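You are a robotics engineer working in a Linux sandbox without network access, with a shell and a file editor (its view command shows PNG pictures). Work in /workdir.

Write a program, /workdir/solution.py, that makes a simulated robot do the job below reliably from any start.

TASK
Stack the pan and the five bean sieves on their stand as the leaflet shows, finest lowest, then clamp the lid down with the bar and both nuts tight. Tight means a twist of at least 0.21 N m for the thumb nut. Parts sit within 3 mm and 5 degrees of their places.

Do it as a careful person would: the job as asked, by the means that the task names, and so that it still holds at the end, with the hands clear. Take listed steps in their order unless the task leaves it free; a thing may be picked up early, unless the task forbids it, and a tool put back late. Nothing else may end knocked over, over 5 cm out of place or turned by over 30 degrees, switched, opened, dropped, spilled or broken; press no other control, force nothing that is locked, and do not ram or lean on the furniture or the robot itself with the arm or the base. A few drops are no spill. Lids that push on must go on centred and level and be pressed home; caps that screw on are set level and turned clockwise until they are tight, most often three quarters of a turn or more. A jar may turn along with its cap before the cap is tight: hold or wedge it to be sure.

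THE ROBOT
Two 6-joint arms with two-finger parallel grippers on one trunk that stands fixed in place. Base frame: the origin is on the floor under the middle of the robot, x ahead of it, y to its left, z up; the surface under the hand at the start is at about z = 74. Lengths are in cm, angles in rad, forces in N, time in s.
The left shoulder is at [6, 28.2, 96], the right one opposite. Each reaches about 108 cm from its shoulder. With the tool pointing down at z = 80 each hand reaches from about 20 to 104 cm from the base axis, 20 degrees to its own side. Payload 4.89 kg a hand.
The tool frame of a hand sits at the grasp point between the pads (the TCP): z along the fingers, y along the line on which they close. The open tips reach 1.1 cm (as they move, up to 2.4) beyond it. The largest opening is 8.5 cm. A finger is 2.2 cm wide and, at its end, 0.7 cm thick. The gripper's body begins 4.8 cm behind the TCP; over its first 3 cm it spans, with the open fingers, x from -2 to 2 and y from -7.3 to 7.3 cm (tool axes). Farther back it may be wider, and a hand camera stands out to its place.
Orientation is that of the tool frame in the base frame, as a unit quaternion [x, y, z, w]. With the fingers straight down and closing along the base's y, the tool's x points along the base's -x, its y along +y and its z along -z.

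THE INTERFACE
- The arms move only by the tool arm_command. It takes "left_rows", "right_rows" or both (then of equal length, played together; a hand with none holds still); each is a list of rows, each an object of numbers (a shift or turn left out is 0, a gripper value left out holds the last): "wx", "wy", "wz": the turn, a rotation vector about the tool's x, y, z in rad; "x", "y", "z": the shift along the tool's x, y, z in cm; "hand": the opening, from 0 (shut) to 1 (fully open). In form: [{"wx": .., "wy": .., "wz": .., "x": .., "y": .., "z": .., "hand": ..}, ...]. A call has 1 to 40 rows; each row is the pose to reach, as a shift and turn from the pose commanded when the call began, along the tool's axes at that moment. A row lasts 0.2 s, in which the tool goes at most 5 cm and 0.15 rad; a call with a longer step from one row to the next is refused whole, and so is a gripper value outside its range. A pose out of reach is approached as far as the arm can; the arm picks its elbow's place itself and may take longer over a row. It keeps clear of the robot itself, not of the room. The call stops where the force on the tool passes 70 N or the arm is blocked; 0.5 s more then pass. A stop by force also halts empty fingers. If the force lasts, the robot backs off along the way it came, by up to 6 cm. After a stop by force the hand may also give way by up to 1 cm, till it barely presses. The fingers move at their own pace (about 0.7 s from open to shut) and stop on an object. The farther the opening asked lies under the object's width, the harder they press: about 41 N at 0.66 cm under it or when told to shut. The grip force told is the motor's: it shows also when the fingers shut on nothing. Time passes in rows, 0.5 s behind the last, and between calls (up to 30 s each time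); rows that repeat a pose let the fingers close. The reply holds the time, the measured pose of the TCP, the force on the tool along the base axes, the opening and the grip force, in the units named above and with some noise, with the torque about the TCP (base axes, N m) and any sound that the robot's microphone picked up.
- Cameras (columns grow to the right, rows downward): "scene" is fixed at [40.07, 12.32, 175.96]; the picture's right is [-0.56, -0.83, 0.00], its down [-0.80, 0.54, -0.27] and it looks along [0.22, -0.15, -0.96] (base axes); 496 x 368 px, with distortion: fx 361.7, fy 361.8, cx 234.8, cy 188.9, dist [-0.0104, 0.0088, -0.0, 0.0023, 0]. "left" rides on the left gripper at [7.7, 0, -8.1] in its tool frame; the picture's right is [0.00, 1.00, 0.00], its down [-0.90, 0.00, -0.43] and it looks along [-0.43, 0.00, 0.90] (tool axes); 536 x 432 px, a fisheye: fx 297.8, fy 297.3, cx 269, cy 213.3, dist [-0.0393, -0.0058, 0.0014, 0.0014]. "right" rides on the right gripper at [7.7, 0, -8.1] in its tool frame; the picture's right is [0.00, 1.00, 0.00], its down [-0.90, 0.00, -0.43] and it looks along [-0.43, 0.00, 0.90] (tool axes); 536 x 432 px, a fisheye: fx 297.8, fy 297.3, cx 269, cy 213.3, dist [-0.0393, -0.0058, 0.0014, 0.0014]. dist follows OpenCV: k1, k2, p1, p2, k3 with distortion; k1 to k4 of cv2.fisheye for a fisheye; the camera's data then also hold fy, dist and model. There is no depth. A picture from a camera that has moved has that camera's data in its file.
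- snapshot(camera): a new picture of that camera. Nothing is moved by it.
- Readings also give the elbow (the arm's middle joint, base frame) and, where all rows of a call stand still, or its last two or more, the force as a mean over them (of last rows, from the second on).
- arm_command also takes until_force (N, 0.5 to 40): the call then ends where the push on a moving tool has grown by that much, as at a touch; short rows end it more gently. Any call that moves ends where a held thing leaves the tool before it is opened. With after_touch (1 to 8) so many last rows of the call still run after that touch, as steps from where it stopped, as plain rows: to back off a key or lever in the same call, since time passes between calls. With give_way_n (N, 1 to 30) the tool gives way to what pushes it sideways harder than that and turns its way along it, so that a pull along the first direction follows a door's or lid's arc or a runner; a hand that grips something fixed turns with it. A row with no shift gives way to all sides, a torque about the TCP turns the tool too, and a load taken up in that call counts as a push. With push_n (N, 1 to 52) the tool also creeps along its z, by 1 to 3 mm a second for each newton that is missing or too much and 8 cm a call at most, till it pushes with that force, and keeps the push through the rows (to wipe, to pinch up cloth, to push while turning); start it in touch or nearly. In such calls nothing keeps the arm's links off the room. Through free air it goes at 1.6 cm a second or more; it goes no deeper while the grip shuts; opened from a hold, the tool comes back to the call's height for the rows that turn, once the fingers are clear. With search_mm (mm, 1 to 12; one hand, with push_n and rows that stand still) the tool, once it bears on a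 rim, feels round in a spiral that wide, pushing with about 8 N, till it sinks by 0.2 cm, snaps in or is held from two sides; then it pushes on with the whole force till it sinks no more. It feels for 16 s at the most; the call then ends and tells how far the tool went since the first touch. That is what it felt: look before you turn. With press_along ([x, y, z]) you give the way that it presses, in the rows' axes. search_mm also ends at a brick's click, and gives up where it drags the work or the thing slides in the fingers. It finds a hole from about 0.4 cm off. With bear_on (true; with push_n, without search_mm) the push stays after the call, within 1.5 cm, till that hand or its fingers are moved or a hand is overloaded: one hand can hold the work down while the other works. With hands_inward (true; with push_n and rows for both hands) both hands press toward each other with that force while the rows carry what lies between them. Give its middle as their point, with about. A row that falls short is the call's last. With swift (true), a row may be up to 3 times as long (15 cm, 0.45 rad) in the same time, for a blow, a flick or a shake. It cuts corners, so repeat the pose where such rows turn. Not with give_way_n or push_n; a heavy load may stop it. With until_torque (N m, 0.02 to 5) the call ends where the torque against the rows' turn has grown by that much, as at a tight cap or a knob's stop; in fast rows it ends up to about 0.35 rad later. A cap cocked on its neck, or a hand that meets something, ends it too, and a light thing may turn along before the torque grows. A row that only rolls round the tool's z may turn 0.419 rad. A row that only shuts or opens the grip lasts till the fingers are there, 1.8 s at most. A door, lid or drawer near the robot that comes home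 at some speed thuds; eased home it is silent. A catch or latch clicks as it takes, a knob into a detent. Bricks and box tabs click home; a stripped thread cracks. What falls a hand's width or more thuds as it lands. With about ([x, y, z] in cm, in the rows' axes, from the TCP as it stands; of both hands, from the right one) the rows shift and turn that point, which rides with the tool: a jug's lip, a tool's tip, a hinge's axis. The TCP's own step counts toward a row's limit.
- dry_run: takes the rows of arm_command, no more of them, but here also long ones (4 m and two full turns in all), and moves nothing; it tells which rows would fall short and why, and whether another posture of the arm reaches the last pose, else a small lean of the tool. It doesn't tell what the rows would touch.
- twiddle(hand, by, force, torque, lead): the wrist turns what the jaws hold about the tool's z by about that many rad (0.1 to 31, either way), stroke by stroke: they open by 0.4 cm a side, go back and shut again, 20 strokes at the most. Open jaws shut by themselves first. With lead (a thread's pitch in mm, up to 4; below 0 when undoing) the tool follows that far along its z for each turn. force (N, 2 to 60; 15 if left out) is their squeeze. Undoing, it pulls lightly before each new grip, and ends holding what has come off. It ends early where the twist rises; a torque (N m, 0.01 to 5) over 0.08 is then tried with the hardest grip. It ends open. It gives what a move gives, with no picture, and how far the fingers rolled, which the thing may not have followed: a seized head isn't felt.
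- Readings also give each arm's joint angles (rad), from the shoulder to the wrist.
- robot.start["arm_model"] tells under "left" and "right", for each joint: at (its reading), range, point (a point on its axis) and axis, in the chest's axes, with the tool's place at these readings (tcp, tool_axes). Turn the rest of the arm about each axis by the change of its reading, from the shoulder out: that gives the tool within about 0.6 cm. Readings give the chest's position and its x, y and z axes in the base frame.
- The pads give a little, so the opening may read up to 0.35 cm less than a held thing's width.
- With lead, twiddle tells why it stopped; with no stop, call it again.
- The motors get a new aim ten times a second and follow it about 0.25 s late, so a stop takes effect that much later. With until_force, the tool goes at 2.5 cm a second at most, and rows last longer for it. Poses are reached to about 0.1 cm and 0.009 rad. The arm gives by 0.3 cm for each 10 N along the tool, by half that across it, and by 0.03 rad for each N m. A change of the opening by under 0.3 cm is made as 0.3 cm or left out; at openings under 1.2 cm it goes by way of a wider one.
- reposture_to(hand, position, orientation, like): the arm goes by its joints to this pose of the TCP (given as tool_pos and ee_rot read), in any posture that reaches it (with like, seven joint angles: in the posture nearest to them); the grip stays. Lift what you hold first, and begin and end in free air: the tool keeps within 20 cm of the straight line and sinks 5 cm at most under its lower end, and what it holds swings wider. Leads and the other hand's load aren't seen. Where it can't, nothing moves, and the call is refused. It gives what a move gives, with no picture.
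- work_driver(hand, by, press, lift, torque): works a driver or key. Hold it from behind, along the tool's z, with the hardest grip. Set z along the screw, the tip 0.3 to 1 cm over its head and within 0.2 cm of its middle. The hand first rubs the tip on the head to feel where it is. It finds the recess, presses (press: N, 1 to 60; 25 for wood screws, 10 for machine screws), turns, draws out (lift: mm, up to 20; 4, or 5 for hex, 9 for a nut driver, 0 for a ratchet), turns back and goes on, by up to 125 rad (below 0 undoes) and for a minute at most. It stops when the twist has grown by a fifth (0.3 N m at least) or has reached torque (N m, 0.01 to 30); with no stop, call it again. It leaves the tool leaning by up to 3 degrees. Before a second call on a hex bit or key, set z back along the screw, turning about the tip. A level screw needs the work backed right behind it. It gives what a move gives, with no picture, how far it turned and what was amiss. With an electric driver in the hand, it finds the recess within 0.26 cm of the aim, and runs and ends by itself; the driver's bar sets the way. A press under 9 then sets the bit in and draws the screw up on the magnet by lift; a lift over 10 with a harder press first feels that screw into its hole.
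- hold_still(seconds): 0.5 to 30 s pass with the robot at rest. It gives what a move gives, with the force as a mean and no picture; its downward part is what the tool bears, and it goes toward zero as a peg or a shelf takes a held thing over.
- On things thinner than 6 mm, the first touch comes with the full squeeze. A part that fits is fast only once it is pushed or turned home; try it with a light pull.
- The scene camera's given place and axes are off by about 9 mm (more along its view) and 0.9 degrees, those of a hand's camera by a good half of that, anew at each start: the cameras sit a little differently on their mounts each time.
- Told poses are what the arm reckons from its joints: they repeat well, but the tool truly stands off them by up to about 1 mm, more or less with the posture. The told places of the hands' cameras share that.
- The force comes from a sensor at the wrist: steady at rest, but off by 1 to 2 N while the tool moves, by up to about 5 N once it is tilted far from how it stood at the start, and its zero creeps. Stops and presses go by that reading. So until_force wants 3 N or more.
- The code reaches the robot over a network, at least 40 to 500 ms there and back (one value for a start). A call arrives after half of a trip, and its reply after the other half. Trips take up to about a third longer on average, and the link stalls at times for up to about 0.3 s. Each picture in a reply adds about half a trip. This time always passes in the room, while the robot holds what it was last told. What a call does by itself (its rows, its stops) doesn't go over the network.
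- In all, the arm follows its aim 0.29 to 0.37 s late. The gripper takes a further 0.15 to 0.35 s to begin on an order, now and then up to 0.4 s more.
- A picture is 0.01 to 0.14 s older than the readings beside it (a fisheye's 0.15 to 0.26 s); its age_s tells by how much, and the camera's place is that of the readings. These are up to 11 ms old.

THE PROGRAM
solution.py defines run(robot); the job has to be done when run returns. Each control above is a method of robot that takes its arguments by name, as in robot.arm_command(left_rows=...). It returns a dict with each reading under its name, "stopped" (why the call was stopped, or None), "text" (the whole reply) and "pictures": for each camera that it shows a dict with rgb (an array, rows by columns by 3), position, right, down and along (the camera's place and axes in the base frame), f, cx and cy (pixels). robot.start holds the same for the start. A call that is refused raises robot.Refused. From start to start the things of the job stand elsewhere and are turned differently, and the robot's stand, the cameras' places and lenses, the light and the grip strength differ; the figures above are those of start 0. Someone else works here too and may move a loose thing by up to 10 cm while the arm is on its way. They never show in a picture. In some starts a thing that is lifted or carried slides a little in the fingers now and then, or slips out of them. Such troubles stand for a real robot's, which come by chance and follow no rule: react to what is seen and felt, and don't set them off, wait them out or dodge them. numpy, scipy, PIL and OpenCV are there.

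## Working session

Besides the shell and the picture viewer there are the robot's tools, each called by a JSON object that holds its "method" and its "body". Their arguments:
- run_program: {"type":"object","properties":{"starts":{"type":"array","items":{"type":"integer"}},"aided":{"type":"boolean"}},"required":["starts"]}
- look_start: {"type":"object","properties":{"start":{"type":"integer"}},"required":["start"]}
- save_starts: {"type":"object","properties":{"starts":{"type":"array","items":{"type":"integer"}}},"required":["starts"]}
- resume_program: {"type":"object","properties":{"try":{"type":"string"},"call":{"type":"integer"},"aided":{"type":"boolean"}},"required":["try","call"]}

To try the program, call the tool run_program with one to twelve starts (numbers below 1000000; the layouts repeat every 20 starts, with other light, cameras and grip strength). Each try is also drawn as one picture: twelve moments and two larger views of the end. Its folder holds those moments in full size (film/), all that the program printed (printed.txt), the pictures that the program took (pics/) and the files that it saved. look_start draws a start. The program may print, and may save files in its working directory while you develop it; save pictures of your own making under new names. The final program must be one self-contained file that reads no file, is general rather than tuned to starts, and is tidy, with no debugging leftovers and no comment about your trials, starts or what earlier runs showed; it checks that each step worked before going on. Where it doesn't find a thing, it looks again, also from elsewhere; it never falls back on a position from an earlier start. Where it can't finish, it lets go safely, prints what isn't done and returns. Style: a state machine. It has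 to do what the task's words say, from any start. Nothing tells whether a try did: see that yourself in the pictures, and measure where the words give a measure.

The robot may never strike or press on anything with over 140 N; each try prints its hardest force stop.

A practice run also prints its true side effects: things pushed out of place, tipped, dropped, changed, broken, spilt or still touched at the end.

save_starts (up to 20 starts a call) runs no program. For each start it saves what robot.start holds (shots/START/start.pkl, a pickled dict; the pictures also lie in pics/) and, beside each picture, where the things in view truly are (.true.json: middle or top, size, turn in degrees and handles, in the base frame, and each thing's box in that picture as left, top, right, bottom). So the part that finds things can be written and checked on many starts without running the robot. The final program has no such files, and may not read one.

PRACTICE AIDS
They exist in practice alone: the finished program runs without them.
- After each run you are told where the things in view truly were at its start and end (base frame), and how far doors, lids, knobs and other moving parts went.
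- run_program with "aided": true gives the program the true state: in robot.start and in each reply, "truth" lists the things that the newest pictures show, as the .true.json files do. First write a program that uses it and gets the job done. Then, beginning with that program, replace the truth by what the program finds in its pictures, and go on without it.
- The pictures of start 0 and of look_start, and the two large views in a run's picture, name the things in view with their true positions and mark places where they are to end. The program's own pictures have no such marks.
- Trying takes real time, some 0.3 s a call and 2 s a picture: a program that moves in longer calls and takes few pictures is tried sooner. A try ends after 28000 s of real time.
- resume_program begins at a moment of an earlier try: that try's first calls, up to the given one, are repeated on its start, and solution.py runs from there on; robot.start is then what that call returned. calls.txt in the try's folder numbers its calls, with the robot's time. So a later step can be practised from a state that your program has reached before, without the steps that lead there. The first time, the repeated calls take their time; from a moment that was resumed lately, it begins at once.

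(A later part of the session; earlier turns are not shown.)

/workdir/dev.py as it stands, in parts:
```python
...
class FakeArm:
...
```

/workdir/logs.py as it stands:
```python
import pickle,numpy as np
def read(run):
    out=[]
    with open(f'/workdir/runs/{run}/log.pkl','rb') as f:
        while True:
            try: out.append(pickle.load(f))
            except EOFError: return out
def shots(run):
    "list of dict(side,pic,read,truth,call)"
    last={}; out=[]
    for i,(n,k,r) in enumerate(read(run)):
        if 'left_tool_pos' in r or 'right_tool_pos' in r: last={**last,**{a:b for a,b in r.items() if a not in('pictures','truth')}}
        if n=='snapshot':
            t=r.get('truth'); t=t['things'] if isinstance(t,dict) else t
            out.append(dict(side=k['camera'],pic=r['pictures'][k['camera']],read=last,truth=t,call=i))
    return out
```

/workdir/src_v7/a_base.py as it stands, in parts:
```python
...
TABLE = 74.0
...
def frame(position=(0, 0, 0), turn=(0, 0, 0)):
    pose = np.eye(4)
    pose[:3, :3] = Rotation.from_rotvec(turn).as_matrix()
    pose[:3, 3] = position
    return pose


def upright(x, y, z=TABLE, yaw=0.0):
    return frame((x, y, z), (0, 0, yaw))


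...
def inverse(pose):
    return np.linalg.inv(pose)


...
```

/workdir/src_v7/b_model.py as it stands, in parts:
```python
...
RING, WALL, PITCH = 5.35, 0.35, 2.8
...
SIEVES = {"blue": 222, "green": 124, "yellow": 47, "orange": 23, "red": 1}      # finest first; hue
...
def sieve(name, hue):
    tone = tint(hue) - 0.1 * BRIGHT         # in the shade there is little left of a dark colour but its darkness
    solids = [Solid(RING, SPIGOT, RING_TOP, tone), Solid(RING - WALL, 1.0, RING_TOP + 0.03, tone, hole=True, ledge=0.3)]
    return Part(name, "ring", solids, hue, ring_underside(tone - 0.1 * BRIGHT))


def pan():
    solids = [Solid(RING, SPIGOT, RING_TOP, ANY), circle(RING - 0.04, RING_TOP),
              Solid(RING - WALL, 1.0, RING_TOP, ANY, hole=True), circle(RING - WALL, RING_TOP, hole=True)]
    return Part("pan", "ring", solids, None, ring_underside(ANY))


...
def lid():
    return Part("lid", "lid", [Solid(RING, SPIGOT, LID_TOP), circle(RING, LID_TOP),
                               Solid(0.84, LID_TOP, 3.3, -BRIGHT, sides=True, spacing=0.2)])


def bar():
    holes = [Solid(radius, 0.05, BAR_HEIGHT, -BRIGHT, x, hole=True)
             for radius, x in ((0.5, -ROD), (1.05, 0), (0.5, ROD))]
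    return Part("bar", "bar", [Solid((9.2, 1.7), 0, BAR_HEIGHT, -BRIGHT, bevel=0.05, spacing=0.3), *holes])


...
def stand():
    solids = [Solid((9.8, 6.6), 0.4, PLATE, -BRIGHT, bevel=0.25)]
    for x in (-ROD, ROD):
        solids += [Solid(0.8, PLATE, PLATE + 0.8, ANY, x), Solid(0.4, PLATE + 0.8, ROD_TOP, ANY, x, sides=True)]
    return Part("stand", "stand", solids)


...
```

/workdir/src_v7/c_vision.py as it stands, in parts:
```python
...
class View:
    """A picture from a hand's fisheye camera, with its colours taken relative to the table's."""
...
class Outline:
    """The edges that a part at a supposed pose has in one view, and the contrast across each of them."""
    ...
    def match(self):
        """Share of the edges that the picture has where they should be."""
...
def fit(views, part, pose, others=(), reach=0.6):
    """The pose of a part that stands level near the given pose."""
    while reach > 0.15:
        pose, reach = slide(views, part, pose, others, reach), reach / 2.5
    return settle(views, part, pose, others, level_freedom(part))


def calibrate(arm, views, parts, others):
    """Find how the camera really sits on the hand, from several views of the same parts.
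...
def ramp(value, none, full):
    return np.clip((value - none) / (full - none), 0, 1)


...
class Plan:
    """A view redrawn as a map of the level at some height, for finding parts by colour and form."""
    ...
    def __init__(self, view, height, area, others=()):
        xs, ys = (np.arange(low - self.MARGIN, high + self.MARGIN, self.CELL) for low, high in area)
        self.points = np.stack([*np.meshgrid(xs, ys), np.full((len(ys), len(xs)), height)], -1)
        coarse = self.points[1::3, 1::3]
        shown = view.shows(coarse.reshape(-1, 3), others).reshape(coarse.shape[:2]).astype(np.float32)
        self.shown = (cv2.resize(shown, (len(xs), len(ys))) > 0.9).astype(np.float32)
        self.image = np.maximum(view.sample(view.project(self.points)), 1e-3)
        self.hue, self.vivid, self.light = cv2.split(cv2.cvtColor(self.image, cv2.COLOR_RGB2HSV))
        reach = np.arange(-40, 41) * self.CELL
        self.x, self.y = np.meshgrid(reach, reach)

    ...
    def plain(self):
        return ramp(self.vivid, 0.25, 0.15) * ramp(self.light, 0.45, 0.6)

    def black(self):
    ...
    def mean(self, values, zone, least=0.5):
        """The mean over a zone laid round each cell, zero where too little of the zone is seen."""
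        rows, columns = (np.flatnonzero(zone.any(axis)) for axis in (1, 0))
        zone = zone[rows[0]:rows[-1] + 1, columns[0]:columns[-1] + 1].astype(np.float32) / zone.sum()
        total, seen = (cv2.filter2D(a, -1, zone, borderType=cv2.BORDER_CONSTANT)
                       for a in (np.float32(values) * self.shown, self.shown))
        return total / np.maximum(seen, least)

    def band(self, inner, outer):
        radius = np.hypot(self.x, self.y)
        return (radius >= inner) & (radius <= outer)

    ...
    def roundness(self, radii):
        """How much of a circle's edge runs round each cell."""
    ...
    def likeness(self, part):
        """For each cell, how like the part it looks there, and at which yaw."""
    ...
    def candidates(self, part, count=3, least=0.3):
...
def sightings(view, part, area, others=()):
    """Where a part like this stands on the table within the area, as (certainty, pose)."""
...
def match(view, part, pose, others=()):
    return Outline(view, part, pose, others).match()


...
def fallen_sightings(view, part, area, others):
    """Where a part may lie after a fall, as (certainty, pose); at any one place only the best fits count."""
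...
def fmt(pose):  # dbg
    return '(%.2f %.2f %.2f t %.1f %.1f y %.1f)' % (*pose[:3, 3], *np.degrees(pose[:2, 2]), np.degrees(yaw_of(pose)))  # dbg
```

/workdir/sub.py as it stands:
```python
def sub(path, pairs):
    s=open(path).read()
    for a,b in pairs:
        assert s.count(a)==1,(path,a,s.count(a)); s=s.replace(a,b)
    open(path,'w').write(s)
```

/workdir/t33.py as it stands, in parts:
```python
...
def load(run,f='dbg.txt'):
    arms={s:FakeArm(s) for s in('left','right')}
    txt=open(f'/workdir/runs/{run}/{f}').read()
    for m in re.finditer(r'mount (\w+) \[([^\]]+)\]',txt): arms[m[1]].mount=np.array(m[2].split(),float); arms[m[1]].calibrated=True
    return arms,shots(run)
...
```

```bash
cd /workdir && cat > t55.py <<'EOF'
from dev import *
import json,sys
from PIL import Image
_ax=np.column_stack([[0,1,0],[-0.902,0,-0.4316],[-0.4316,0,0.902]])
CAM=frame((7.7,0,-8.1),Rotation.from_matrix(_ax).as_rotvec())
def picview(run,name,arm,width):
    j=json.load(open('runs/%s/pics/%s.json'%(run,name))); j['rgb']=np.array(Image.open('runs/%s/pics/%s.png'%(run,name)).convert('RGB'))
    told=frame(j['position'],Rotation.from_matrix(np.column_stack([j['right'],j['down'],j['along']])).as_rotvec())
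    arm.pose=told@inverse(CAM); arm.width=width
    v=View(j,arm); v.rgb=j['rgb']; return v
def setup101():
    run='040_start101'; a=FakeArm('right')
    vs=[picview(run,n+'_right',a,8.5) for n in ('045','041','037','033','005','011')]
    T=dict(stand=(68.4,-10.3,-91),pan=(52.2,-31.2,0),blue=(60.8,19.4,0),green=(70.6,-33.2,0),yellow=(80,18.9,0),orange=(82.2,1.5,0),red=(54.8,5,0),lid=(82.3,-13.9,0),bar=(58,-12,-90))
    P=dict(stand=stand(),pan=pan(),lid=lid(),bar=bar(),**{n:sieve(n,h) for n,h in SIEVES.items()})
    for n,p in P.items(): p.pose=upright(*T[n][:2],TABLE,np.radians(T[n][2]))
    oth=lambda p:[q for q in P.values() if q is not p]
    marks=[P[n] for n in ('stand',*SIEVES,'bar')]
    for p,pose in zip(marks,calibrate(a,vs,marks,oth)): p.pose=pose
    a.calibrated=True
    return run,a,P,oth
if __name__=='__main__':
    run,a,P,oth=setup101(); print(a.mount); part=P['pan']; ims=[]
    for n,w in (('049',2.05),('053',8.5),('057',8.5),('061',2.05),('107',8.5),('110',8.5),('114',2.05),('165',2.05)):
        v=picview(run,n+'_right',a,w); x,y=part.pose[:2,3]; area=((x-12,x+12),(y-12,y+12))
        print(n,'white',v.white, 'hand',fmt(v.hand))
        pl=Plan(v,TABLE+3.6,area,oth(part))
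        sc=pl.likeness(part)[0]; k=np.unravel_index(np.argmin(np.linalg.norm(pl.points[...,:2]-(x,y),axis=-1)),sc.shape)
        print('   at truth: like %.2f round %.2f floor %.2f'%(sc[k[0]-2:k[0]+3,k[1]-2:k[1]+3].max(),pl.roundness((RING-WALL,RING))[k[0]-2:k[0]+3,k[1]-2:k[1]+3].max(),pl.mean(pl.plain(),pl.band(0,5.0))[k]),'vivid',np.median(pl.vivid[k[0]-8:k[0]+8,k[1]-8:k[1]+8]))
        for l,p in pl.candidates(part,3,0.1):
            f=fit([v],part,p,oth(part),1.2); o=Outline(v,part,f,oth(part)); print('   cand %.2f'%l,fmt(f),'%.2f %.2f'%(o.share,o.match()))
        print('   sight',[('%.2f'%c,fmt(p)) for c,p in sightings(v,part,area,oth(part))])
        print('   fallen',[('%.2f'%c,fmt(p)) for c,p in fallen_sightings(v,part,area,oth(part))])
EOF
python t55.py
```

```text
[-0.132  0.477  0.771  0.005  0.001 -0.002]
049 white [177. 162. 135.] hand (47.62 -28.54 86.89 t 0.1 0.1 y -119.8)
   at truth: like 0.21 round 0.56 floor 0.70 vivid 0.14688332
   cand 0.21 (52.14 -31.11 74.00 t 0.0 0.0 y 0.0) 0.87 0.79
   cand 0.21 (41.84 -31.35 74.00 t 0.0 0.0 y 0.0) 1.00 0.06
   cand 0.18 (57.86 -37.56 74.00 t 0.0 0.0 y 0.0) 1.00 0.10
   sight []
        propped 0.40 (52.16 -31.09 74.00 t -0.5 -0.6 y -0.0) 0.87 0.83
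        propped 0.22 (52.16 -31.09 74.00 t -0.5 -0.6 y -0.0) 0.87 0.83
        propped 0.22 (52.81 -31.35 74.90 t -1.4 10.9 y 0.3) 0.88 0.47
   fallen []
053 white [193. 177. 147.] hand (49.09 -31.00 108.13 t -0.1 -0.0 y -179.9)
   at truth: like 0.01 round 0.74 floor 0.26 vivid 0.23834294
   cand 0.33 (61.07 -25.96 74.00 t 0.0 0.0 y 0.0) 1.00 0.23
   cand 0.30 (50.15 -19.26 74.00 t 0.0 0.0 y 0.0) 1.00 0.12
   cand 0.25 (43.17 -25.65 74.00 t 0.0 0.0 y 0.0) 1.00 0.04
   sight []
        propped 0.40 (52.21 -31.09 74.08 t -2.2 -0.1 y -0.0) 1.00 0.72
        propped 0.30 (60.44 -25.73 79.23 t -21.6 -21.0 y -4.7) 1.00 0.30
        propped 0.30 (49.88 -20.47 78.52 t -21.0 -22.3 y -4.5) 1.00 0.16
        propped 0.30 (60.97 -27.12 79.38 t -31.8 -1.0 y 0.0) 1.00 0.32
        propped 0.30 (48.72 -21.51 78.22 t 0.7 20.8 y -0.3) 1.00 0.22
   fallen []
057 white [183. 167. 139.] hand (63.97 -14.06 110.08 t 0.1 -0.1 y 179.6)
   at truth: like 1.10 round 0.73 floor 1.00 vivid 0.012474166
   cand 1.10 (52.12 -31.05 74.00 t 0.0 0.0 y 0.0) 1.00 0.63
   cand 0.28 (62.53 -24.58 74.00 t 0.0 0.0 y 0.0) 0.95 0.12
   cand 0.23 (60.78 -36.56 74.00 t 0.0 0.0 y 0.0) 0.98 0.14
   sight [('0.50', '(52.12 -31.05 74.00 t 0.0 0.0 y 0.0)')]
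        propped 0.40 (52.09 -31.15 73.88 t 1.4 3.1 y -0.1) 1.00 0.68
        propped 1.13 (52.08 -31.15 73.89 t 1.6 3.2 y -0.1) 1.00 0.71
        propped 0.28 (60.54 -37.08 77.71 t -0.5 22.9 y 0.2) 1.00 0.13
        propped 1.13 (52.15 -31.18 74.82 t 2.2 13.5 y -0.4) 1.00 0.68
        propped 0.28 (60.51 -36.50 78.46 t 22.0 23.6 y -5.0) 1.00 0.13
   fallen [('0.50', '(52.12 -31.05 74.00 t 0.0 0.0 y 0.0)'), ('0.54', '(52.29 -30.34 78.32 t -2.2 -13.5 y 179.6)')]
061 white [186. 170. 141.] hand (47.56 -28.44 86.90 t -0.2 0.4 y -119.9)
   at truth: like 0.15 round 0.58 floor 0.62 vivid 0.18576494
   cand 0.22 (41.85 -30.43 74.00 t 0.0 0.0 y 0.0) 1.00 0.07
   cand 0.18 (44.43 -24.31 74.00 t 0.0 0.0 y 0.0) 0.83 0.06
   cand 0.16 (57.71 -37.52 74.00 t 0.0 0.0 y 0.0) 1.00 0.09
   sight []
        propped 0.40 (52.16 -31.09 74.03 t -0.3 -0.7 y -0.0) 0.87 0.83
        propped 0.23 (41.03 -32.67 79.16 t 0.5 32.1 y -0.3) 0.97 0.09
        propped 0.23 (40.54 -32.74 79.70 t 23.7 22.7 y -5.9) 0.88 0.12
   fallen []
107 white [196. 180. 150.] hand (49.11 -31.11 108.09 t -0.1 0.1 y -179.8)
   at truth: like 0.01 round 0.76 floor 0.28 vivid 0.23469394
   cand 0.32 (61.08 -25.97 74.00 t 0.0 0.0 y 0.0) 1.00 0.25
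   cand 0.31 (50.17 -19.24 74.00 t 0.0 0.0 y 0.0) 1.00 0.12
   cand 0.27 (43.17 -25.51 74.00 t 0.0 0.0 y 0.0) 1.00 0.04
   sight []
        propped 0.40 (52.19 -31.09 74.04 t -2.2 0.0 y -0.0) 1.00 0.73
        propped 0.33 (61.26 -26.74 78.36 t -21.8 -1.0 y -0.0) 1.00 0.30
        propped 0.29 (48.46 -21.33 77.44 t 10.4 -1.6 y -0.0) 1.00 0.15
        propped 0.33 (60.62 -26.35 78.15 t -16.1 -15.1 y -2.4) 1.00 0.28
        propped 0.29 (49.22 -21.35 78.53 t 22.1 22.6 y -5.1) 1.00 0.18
   fallen []
110 white [181. 165. 138.] hand (63.92 -14.06 110.08 t -0.1 0.1 y -179.8)
   at truth: like 1.07 round 0.72 floor 1.00 vivid 0.017331354
   cand 1.07 (52.12 -31.05 74.00 t 0.0 0.0 y 0.0) 1.00 0.65
   cand 0.27 (60.55 -25.23 74.00 t 0.0 0.0 y 0.0) 0.97 0.10
   cand 0.23 (65.45 -24.71 74.00 t 0.0 0.0 y 0.0) 0.93 0.16
   sight [('0.52', '(52.12 -31.05 74.00 t 0.0 0.0 y 0.0)')]
        propped 0.40 (52.09 -31.15 73.89 t 1.0 3.0 y -0.0) 1.00 0.68
        propped 1.11 (52.09 -31.16 73.88 t 0.9 2.8 y -0.0) 1.00 0.67
        propped 0.26 (60.58 -25.16 77.23 t 6.8 9.8 y -0.4) 1.00 0.17
        propped 1.11 (52.15 -31.20 74.83 t 2.1 13.7 y -0.4) 1.00 0.67
        propped 0.26 (62.92 -24.41 78.42 t -15.6 -16.0 y -2.3) 1.00 0.20
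   fallen [('0.52', '(52.12 -31.05 74.00 t 0.0 0.0 y 0.0)'), ('0.54', '(52.28 -30.34 78.32 t -2.1 -13.7 y 179.6)')]
114 white [179. 164. 135.] hand (53.03 -24.16 87.53 t 22.7 -25.7 y 157.7)
   at truth: like 0.90 round 0.60 floor 1.00 vivid 0.020842139
   cand 0.90 (52.18 -31.12 74.00 t 0.0 0.0 y 0.0) 1.00 0.73
   cand 0.24 (58.49 -24.03 74.00 t 0.0 0.0 y 0.0) 0.98 0.14
   cand 0.21 (57.51 -35.60 74.00 t 0.0 0.0 y 0.0) 1.00 0.09
   sight [('0.58', '(52.18 -31.12 74.00 t 0.0 0.0 y 0.0)')]
        propped 0.40 (52.18 -31.13 73.99 t 0.1 0.2 y 0.0) 1.00 0.74
        propped 0.72 (51.20 -31.15 74.99 t 8.0 8.7 y -0.6) 1.00 0.29
        propped 0.25 (51.85 -22.73 79.13 t -0.2 -32.6 y -0.1) 1.00 0.17
        propped 0.72 (51.55 -30.12 75.80 t -1.2 0.8 y -0.0) 1.00 0.49
        propped 0.25 (52.76 -23.56 78.52 t -0.2 -32.4 y -0.1) 1.00 0.17
   fallen [('0.58', '(52.18 -31.12 74.00 t 0.0 0.0 y 0.0)')]
165 white [166. 152. 126.] hand (47.61 -28.53 86.95 t -0.3 0.1 y -119.9)
   at truth: like 0.49 round 0.56 floor 0.88 vivid 0.10008739
   cand 0.49 (52.11 -31.10 74.00 t 0.0 0.0 y 0.0) 0.87 0.82
   cand 0.24 (41.81 -31.24 74.00 t 0.0 0.0 y 0.0) 1.00 0.05
   cand 0.19 (43.25 -26.10 74.00 t 0.0 0.0 y 0.0) 0.87 0.05
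   sight [('0.38', '(52.11 -31.10 74.00 t 0.0 0.0 y 0.0)')]
        propped 0.40 (52.13 -31.08 73.99 t -0.4 -0.5 y -0.0) 0.87 0.84
        propped 0.53 (52.13 -31.08 73.99 t -0.4 -0.5 y -0.0) 0.87 0.84
        propped 0.53 (51.95 -31.21 74.84 t -7.3 -6.3 y -0.5) 0.87 0.49
   fallen [('0.38', '(52.11 -31.10 74.00 t 0.0 0.0 y 0.0)')]
```

```bash
cd /workdir && grep -n "does not go down" -B32 -A14 src/e_job.py; ls runs/040_start94/pics | grep png | tail -42 | tr '\n' ' '; echo; awk 'NR>195 && NR<300 {printf "%s %s %s;", $1,$2,substr($4,1,4)}' runs/040_start94/calls.txt
```

```text
587-            return seat
588-        if part.kind == "bar":
589-            return shifted(seat, off / 2)
590-        return shifted(seat, off - unit(off) * min(0.04 * (part.kind != "nut"), np.linalg.norm(off)))
591-
592-    def shortfall(self):
593-        """How far the held part is above its goal."""
594-        return (self.arm.pose @ self.hold - self.goal)[2, 3]
595-
596-    def lower(self):
597-        """Lower the part on to its seat and feel that it gets all the way down; if not, try a little aside."""
598-        arm, part = self.arm, self.part
599-        entry = ENTRY[part.kind]
600-        play = min(0.4, 0.6 * entry)
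601-        self.aim()
602-        self.move(*arm.route(raised(self.release, entry + 3.5), arm.position[2]), speed=3.5)
603-        for aside in (np.zeros(3), np.zeros(3), *(0.2 * direction(np.array([0, 2, 4, 1, 3, 5]) * np.pi / 3))):
604-            self.check_hold()
605-            self.aim()
606-            target = shifted(self.release, aside)
607-            self.move(raised(target, entry + 2), raised(target, entry + 0.6), speed=1.2)
608-            touched = arm.touch(raised(target, -0.7), speed=0.25)
609-            print('      touched', touched, 'short %.2f' % self.shortfall(), (arm.pose - target)[:2, 3].round(2), arm.force)  # dbg
610-            if not self.gripping():
611-                raise Trouble("it slipped from the fingers")
612-            if not touched:
613-                raise Trouble("there is nothing under it")
614-            if self.shortfall() > play:
615-                self.check_hold()
616-            if self.shortfall() <= play:
617-                return {"bar": self.bed_in, "nut": self.mount_nut}.get(part.kind, self.inspect)
618-            self.move(raised(arm.pose, 1.5), speed=1.0)
619:        raise Trouble("it does not go down on to its seat")
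620-
621-    def bed_in(self):
622-        """Stir the bar under a light push, so that it does not hang on the rods just short of the lid."""
623-        self.bedding = (self.arm, self.arm.pose)
624-        self.arm.stir()
625-        print('      bedded short %.2f' % self.shortfall(), self.arm.force)  # dbg
626-        return self.inspect
627-
628-    def inspect(self):
629-        """Let go, and see from above that the part has stayed on its seat."""
630-        self.let_go()
631-        self.rise()
632-        view = self.look()
633-        self.watch_stand(view)
187_left.png 190_left.png 197_left.png 202_right.png 207_right.png 212_right.png 215_right.png 221_right.png 225_right.png 234_right.png 239_right.png 243_right.png 247_right.png 254_right.png 259_left.png 264_left.png 268_left.png 272_left.png 276_left.png 279_left.png 283_left.png 286_left.png 291_left.png 294_left.png 298_left.png 301_left.png 305_left.png 308_left.png 313_left.png 316_left.png 320_left.png 323_left.png 327_left.png 333_left.png 336_left.png 370_right.png 375_right.png 380_right.png 383_right.png 417_right.png 430_left.png 444_right.png 
196 395.5 snap;197 398.2 arm_;198 401.0 arm_;199 402.9 arm_;200 404.3 hold;201 404.7 snap;202 407.0 arm_;203 410.5 arm_;204 411.8 hold;205 412.2 snap;206 414.9 arm_;207 416.2 hold;208 416.6 snap;209 419.0 arm_;210 423.0 arm_;211 427.7 arm_;212 430.4 arm_;213 432.2 arm_;214 433.6 hold;215 433.9 snap;216 438.3 arm_;217 442.8 arm_;218 444.1 hold;219 444.5 snap;220 446.9 arm_;221 449.6 arm_;222 451.4 arm_;223 452.8 hold;224 453.2 snap;225 455.3 arm_;226 459.0 arm_;227 460.3 hold;228 460.7 snap;229 462.9 arm_;230 464.3 hold;231 464.7 snap;232 467.0 arm_;233 469.1 arm_;234 470.5 hold;235 470.8 snap;236 472.9 arm_;237 474.3 hold;238 474.6 snap;239 476.8 arm_;240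 479.2 arm_;241 480.6 hold;242 480.9 snap;243 483.0 arm_;244 484.4 hold;245 484.7 snap;246 486.8 arm_;247 489.0 arm_;248 490.4 hold;249 490.8 snap;250 492.9 arm_;251 494.2 hold;252 494.6 snap;253 496.7 arm_;254 498.9 arm_;255 500.3 hold;256 500.7 snap;257 502.8 arm_;258 504.2 hold;259 504.6 snap;260 506.7 arm_;261 509.1 arm_;262 510.5 hold;263 510.9 snap;264 513.0 arm_;265 514.3 hold;266 514.8 snap;267 516.9 arm_;268 519.1 arm_;269 520.5 hold;270 520.9 snap;271 523.0 arm_;272 524.4 hold;273 524.8 snap;274 526.9 arm_;275 529.3 arm_;276 530.7 hold;277 531.1 snap;278 533.2 arm_;279 534.6 hold;280 534.9 snap;281 537.1 arm_;282 539.3 arm_;283 540.6 hold;284 541.0 snap;285 543.1 arm_;286 544.5 hold;287 546.4 arm_;288 547.8 hold;289 548.2 snap;290 550.3 arm_;291 551.7 hold;292 552.1 snap;293 554.4 arm_;294 556.8 arm_;295 558.6 arm_;296 560.5 arm_;297 566.4 arm_;298 569.3 arm_;299 571.5 arm_;
```

```bash
cd /workdir && python -c "
from PIL import Image
def sheet(paths,out):
    ims=[Image.open(p).convert('RGB').crop((150,170,390,400)).resize((480,460),Image.BICUBIC) for p in paths]
    w,h=ims[0].size
    S=Image.new('RGB',(w*3,h*((len(ims)+2)//3)))
    for i,m in enumerate(ims): S.paste(m,((i%3)*w,(i//3)*h))
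    S.save(out)
sheet(['runs/040_start94/pics/%s_left.png'%n for n in ['264','268','272','276','279','286','327','333','336']],'v/f94.png')
"; sed -n 520,591p src/e_job.py; grep -n "def recover" -A50 src/e_job.py
```

```text
        hold = inverse(arm.pose) @ part.pose
        hold[:2, 3] = (inverse(self.grasp) @ part.pose)[:2, 3]
        view = self.look()
        if part.kind == "nut" and self.attempts[part] and tilt_of(way_up(view, (arm.pose @ hold)[:3, 3], ())[1]) > 1:
            raise Trouble("it is the wrong way up")
        self.hold = in_hand(view, part, hold)
        if self.hold is None:
            raise Trouble("it is not between the fingers as it should be")
        self.move(raised(self.grasp, 2), speed=1.0)
        return self.sight

    def drag_clear(self):
        """Drag the gripped part over the table to where there is room to take it."""
        shift = (self.release - self.grasp)[:3, 3] * (1, 1, 0)
        if self.arm.touch(shifted(self.grasp, shift), force=12, speed=0.5):
            raise Trouble("it caught on something while it was dragged")
        self.part.pose = shifted(self.part.pose, shift)
        self.let_go()
        self.attempts[self.part] += 1
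        return self.approach

    def turn_over(self):
        """Lay the gripped part down on a free place, turned toward standing on its foot."""
        ring = self.part.kind == "ring"
        hold = self.hold = inverse(self.grasp) @ self.part.pose
        self.move(raised(self.grasp, 2), speed=1.0)
        self.travel(raised(self.release, 2), TRAVEL + 4 * ring, speed=3.5)
        self.arm.touch(raised(self.release, -0.3 if ring else -1), speed=0.25)
        print('      laid', fmt(self.arm.pose), fmt(self.release), self.arm.width, self.arm.force)  # dbg
        self.let_go()
        self.part.pose = self.release @ hold
        self.move(backed(self.arm.pose, 3), speed=1.0)
        self.attempts[self.part] += 1
        return self.approach if ring else self.locate

    # ------------------------------------------------------------ states: stacking

    def sight(self):
        """Bring the camera over the place where the part goes, and measure that place."""
        arm, part = self.arm, self.part
        for _ in range(3):
            self.goal = self.seat(part)
            self.release = self.delivery()
            inward = np.sign(self.release[:3, 1] @ (arm.base - self.release[:3, 3]))
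            beside = {"lid": (-7.5, 0, 0), "bar": (-5, 11 * inward, 0)}.get(part.kind, (-3, 0, 0))
            spot = self.release @ frame(beside)
            self.travel(arm.within_reach(raised(spot, TRAVEL - spot[2, 3])), speed=3.5)
            view, before = self.check_hold(), self.stand.pose
            if self.watch_stand(view) and apart(before, self.stand.pose) < 1.5:
                self.goal = self.measure_seat(view)
                return self.lower
        raise Trouble("the stand is not where it was")

    def measure_seat(self, view):
        """Where the part has to go, by the rod that it goes over or the part that it will rest on."""
        part, seat = self.part, self.seat(self.part)
        if part.kind == "nut":
            mark, expected, others = rod_tip(), raised(seat, ENTRY["nut"]), [part]
        elif self.placed:
            mark = self.placed[-1]
            expected, others = mark.pose, self.unstacked()
        else:
            return seat
        pose = fit([view], mark, expected, others, 0.3)
        off = pose[:3, 3] - expected[:3, 3]
        print('      mark', mark.name, fmt(pose), agreement([view], mark, pose, others), 'off', off.round(2))  # dbg
        if (agreement([view], mark, pose, others) or 0) < 0.55:
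            return seat
        if part.kind == "bar":
            return shifted(seat, off / 2)
        return shifted(seat, off - unit(off) * min(0.04 * (part.kind != "nut"), np.linalg.norm(off)))

800:    def recover(self):
801-        """Get the hand clear, and go on from what is known of the part."""
802-        self.arm.rest()
803-        if not all(arm.calibrated for arm in self.arms):
804-            return self.survey
805-        if self.hold is not None and self.gripping():
806-            return self.sight if self.errand == self.lift and self.attempts[self.part] % 2 else self.set_down
807-        self.let_go()
808-        self.rise()
809-        return self.start_thread if self.part in self.threads else self.locate
810-
811-    def put_back(self):
812-        """Put the held part down where it was taken."""
813-        self.travel(raised(self.grasp, 4), speed=3.5)
814-        self.arm.touch(raised(self.grasp, -0.5), speed=0.4)
815-
816-    def set_down(self):
817-        self.put_back()
818-        self.let_go()
819-        self.rise()
820-        return self.locate
821-
822-    def locate(self):
823-        """Find the part again, on the stack or on the table."""
824-        part = self.part
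825-        if part.pose is not None and apart(part.pose, self.stand.pose) < 14 and part.kind != "nut":
826-            view = self.overlook_stand()
827-            if self.seated(view, part, self.seat(part), 0.55):
828-                return self.accept
829-            if self.find_on_stack(part, view):
830-                return self.approach
831-        self.search(part)
832-        return self.approach
833-
834-    def give_up(self):
835-        if self.hold is not None and self.gripping():
836-            self.put_back()
837-        self.let_go()
838-        return self.finish
839-
840-
841-def run(robot):
842-    Job(robot).run()
```

View /workdir/v/f94.png

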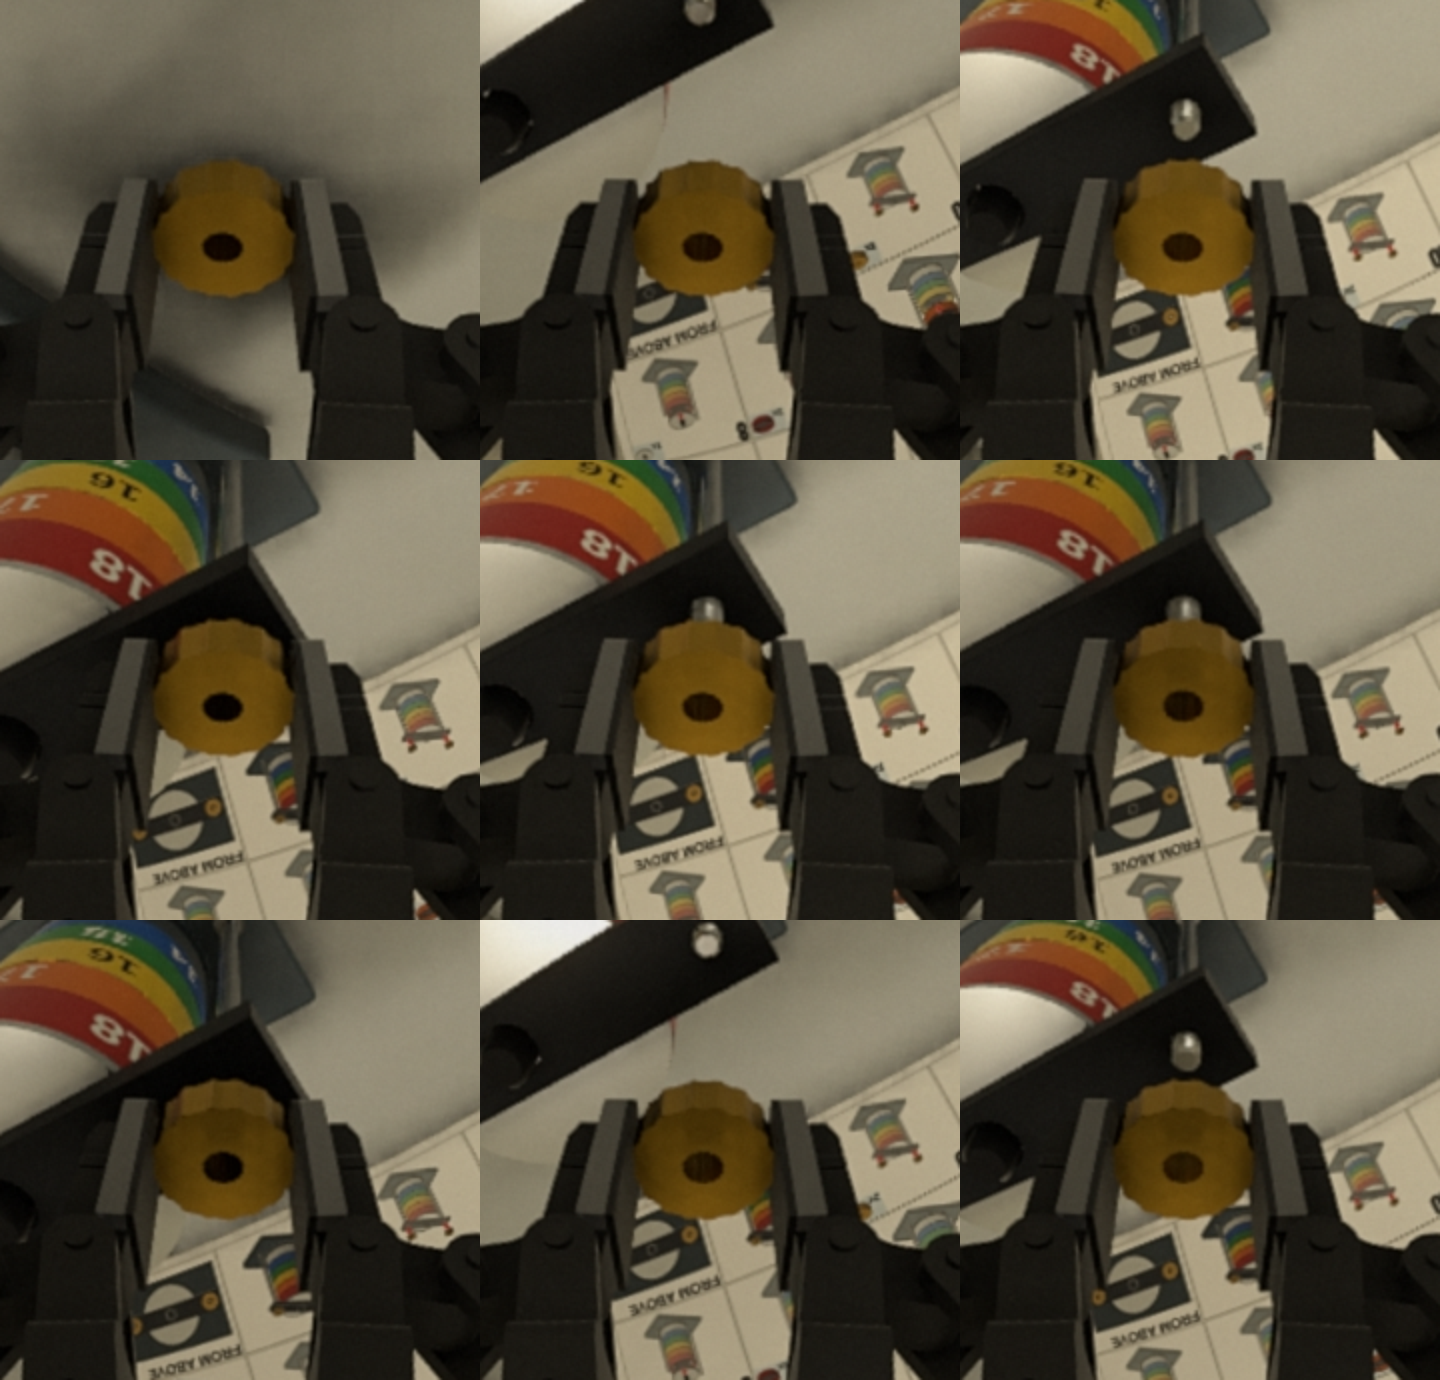

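```bash
cd /workdir && python - <<'EOF'
from sub import sub
sub('src/c_vision.py',[
("""        self.hue, self.vivid, self.light = cv2.split(cv2.cvtColor(self.image, cv2.COLOR_RGB2HSV))
""","""        self.hue, self.vivid, self.light = cv2.split(cv2.cvtColor(self.image, cv2.COLOR_RGB2HSV))
        self.ceiling = 255 / view.white.max()
"""),
("""        return ramp(self.vivid, 0.25, 0.15) * ramp(self.light, 0.45, 0.6)
""","""        \"\"\"Grey or white. Glare counts as white, whatever the colour of the light.\"\"\"
        capped = np.minimum(self.image, self.ceiling)
        return ramp(np.ptp(capped, axis=2) / capped.max(2), 0.25, 0.15) * ramp(self.light, 0.45, 0.6)
""")])
EOF
python t55.py | grep -v propped
cat > t56.py <<'EOF'
from t55 import *
run='040_start94'; a=FakeArm('left')
for n in '268 272 276 279 283 286 291 294 298 301 305 308 313 316 320 323 327 333 336'.split():
    v=picview(run,n+'_left',a,2.95); print(n,fmt(v.hand))
EOF
python t56.py
```

```text
[-0.132  0.477  0.771  0.005  0.001 -0.002]
049 white [177. 162. 135.] hand (47.62 -28.54 86.89 t 0.1 0.1 y -119.8)
   at truth: like 0.84 round 0.56 floor 1.00 vivid 0.14688332
   cand 0.84 (52.14 -31.11 74.00 t 0.0 0.0 y 0.0) 0.87 0.79
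   cand 0.27 (48.40 -32.10 74.00 t 0.0 0.0 y 0.0) 0.99 0.06
   cand 0.20 (44.22 -24.58 74.00 t 0.0 0.0 y 0.0) 0.83 0.06
   sight [('0.59', '(52.14 -31.11 74.00 t 0.0 0.0 y 0.0)')]
   fallen [('0.59', '(52.14 -31.11 74.00 t 0.0 0.0 y 0.0)')]
053 white [193. 177. 147.] hand (49.09 -31.00 108.13 t -0.1 -0.0 y -179.9)
   at truth: like 1.11 round 0.74 floor 0.99 vivid 0.23834294
   cand 1.11 (52.17 -31.09 74.00 t 0.0 0.0 y 0.0) 1.00 0.74
   cand 0.34 (61.07 -25.96 74.00 t 0.0 0.0 y 0.0) 1.00 0.23
   cand 0.30 (50.15 -19.26 74.00 t 0.0 0.0 y 0.0) 1.00 0.12
   sight [('0.59', '(52.17 -31.09 74.00 t 0.0 0.0 y 0.0)')]
   fallen [('0.59', '(52.17 -31.09 74.00 t 0.0 0.0 y 0.0)'), ('0.52', '(51.19 -31.08 79.53 t 1.8 -0.6 y -180.0)')]
057 white [183. 167. 139.] hand (63.97 -14.06 110.08 t 0.1 -0.1 y 179.6)
   at truth: like 1.10 round 0.73 floor 1.00 vivid 0.012474166
   cand 1.10 (52.12 -31.05 74.00 t 0.0 0.0 y 0.0) 1.00 0.63
   cand 0.28 (62.53 -24.58 74.00 t 0.0 0.0 y 0.0) 0.95 0.12
   cand 0.23 (60.78 -36.56 74.00 t 0.0 0.0 y 0.0) 0.98 0.14
   sight [('0.50', '(52.12 -31.05 74.00 t 0.0 0.0 y 0.0)')]
   fallen [('0.50', '(52.12 -31.05 74.00 t 0.0 0.0 y 0.0)'), ('0.54', '(52.29 -30.34 78.32 t -2.2 -13.5 y 179.6)')]
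061 white [186. 170. 141.] hand (47.56 -28.44 86.90 t -0.2 0.4 y -119.9)
   at truth: like 0.87 round 0.58 floor 1.00 vivid 0.18576494
   cand 0.87 (52.15 -31.12 74.00 t 0.0 0.0 y 0.0) 0.87 0.77
   cand 0.25 (48.46 -31.68 74.00 t 0.0 0.0 y 0.0) 0.98 0.09
   cand 0.18 (44.43 -24.31 74.00 t 0.0 0.0 y 0.0) 0.83 0.06
   sight [('0.57', '(52.15 -31.12 74.00 t 0.0 0.0 y 0.0)')]
   fallen [('0.57', '(52.15 -31.12 74.00 t 0.0 0.0 y 0.0)')]
107 white [196. 180. 150.] hand (49.11 -31.11 108.09 t -0.1 0.1 y -179.8)
   at truth: like 1.11 round 0.76 floor 0.99 vivid 0.23469394
   cand 1.11 (52.13 -31.09 74.00 t 0.0 0.0 y 0.0) 1.00 0.71
   cand 0.33 (61.06 -25.99 74.00 t 0.0 0.0 y 0.0) 1.00 0.25
   cand 0.31 (50.17 -19.24 74.00 t 0.0 0.0 y 0.0) 1.00 0.12
   sight [('0.57', '(52.13 -31.09 74.00 t 0.0 0.0 y 0.0)')]
   fallen [('0.57', '(52.13 -31.09 74.00 t 0.0 0.0 y 0.0)'), ('0.51', '(51.16 -31.15 79.58 t 1.3 0.2 y -180.0)')]
110 white [181. 165. 138.] hand (63.92 -14.06 110.08 t -0.1 0.1 y -179.8)
   at truth: like 1.07 round 0.72 floor 1.00 vivid 0.017331354
   cand 1.07 (52.12 -31.05 74.00 t 0.0 0.0 y 0.0) 1.00 0.65
   cand 0.27 (60.55 -25.23 74.00 t 0.0 0.0 y 0.0) 0.97 0.10
   cand 0.23 (65.45 -24.71 74.00 t 0.0 0.0 y 0.0) 0.93 0.16
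   sight [('0.52', '(52.12 -31.05 74.00 t 0.0 0.0 y 0.0)')]
   fallen [('0.52', '(52.12 -31.05 74.00 t 0.0 0.0 y 0.0)'), ('0.54', '(52.28 -30.34 78.32 t -2.1 -13.7 y 179.6)')]
114 white [179. 164. 135.] hand (53.03 -24.16 87.53 t 22.7 -25.7 y 157.7)
   at truth: like 0.90 round 0.60 floor 1.00 vivid 0.020842139
   cand 0.90 (52.18 -31.12 74.00 t 0.0 0.0 y 0.0) 1.00 0.73
   cand 0.24 (58.49 -24.03 74.00 t 0.0 0.0 y 0.0) 0.98 0.14
   cand 0.21 (57.51 -35.60 74.00 t 0.0 0.0 y 0.0) 1.00 0.09
   sight [('0.58', '(52.18 -31.12 74.00 t 0.0 0.0 y 0.0)')]
   fallen [('0.58', '(52.18 -31.12 74.00 t 0.0 0.0 y 0.0)')]
165 white [166. 152. 126.] hand (47.61 -28.53 86.95 t -0.3 0.1 y -119.9)
   at truth: like 0.83 round 0.56 floor 1.00 vivid 0.10008739
   cand 0.83 (52.11 -31.10 74.00 t 0.0 0.0 y 0.0) 0.87 0.82
   cand 0.27 (47.95 -31.43 74.00 t 0.0 0.0 y 0.0) 0.97 0.04
   cand 0.19 (43.25 -26.10 74.00 t 0.0 0.0 y 0.0) 0.87 0.05
   sight [('0.62', '(52.11 -31.10 74.00 t 0.0 0.0 y 0.0)')]
   fallen [('0.62', '(52.11 -31.10 74.00 t 0.0 0.0 y 0.0)')]
268 (62.33 -7.67 103.55 t 0.3 -0.1 y 149.3)
272 (59.60 -6.18 102.73 t -0.4 -0.1 y 149.3)
276 (59.51 -6.20 99.19 t -0.1 -0.4 y 148.9)
279 (59.49 -6.21 100.67 t -0.1 -0.4 y 148.9)
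283 (59.55 -6.20 99.19 t -0.1 0.3 y 148.9)
286 (59.51 -6.17 100.70 t -0.1 0.3 y 148.9)
291 (59.74 -6.19 99.16 t -0.1 -0.4 y 149.4)
294 (59.77 -6.19 100.67 t -0.1 -0.4 y 149.4)
298 (59.39 -5.97 99.14 t -0.1 -0.4 y 148.9)
301 (59.40 -5.98 100.58 t -0.1 -0.4 y 148.9)
305 (59.43 -6.38 99.17 t 0.2 -0.0 y 148.9)
308 (59.43 -6.39 100.68 t 0.3 -0.0 y 148.9)
313 (59.65 -6.01 99.16 t -0.1 0.0 y 149.3)
316 (59.66 -6.02 100.63 t -0.1 0.0 y 149.3)
320 (59.31 -6.21 99.12 t -0.1 0.0 y 149.3)
323 (59.32 -6.21 100.60 t -0.1 0.0 y 149.3)
327 (59.84 -6.48 99.09 t -3.9 2.7 y 149.1)
333 (62.37 -7.96 103.61 t -3.9 2.7 y 149.0)
336 (59.76 -6.41 102.49 t -3.8 2.7 y 149.0)
```

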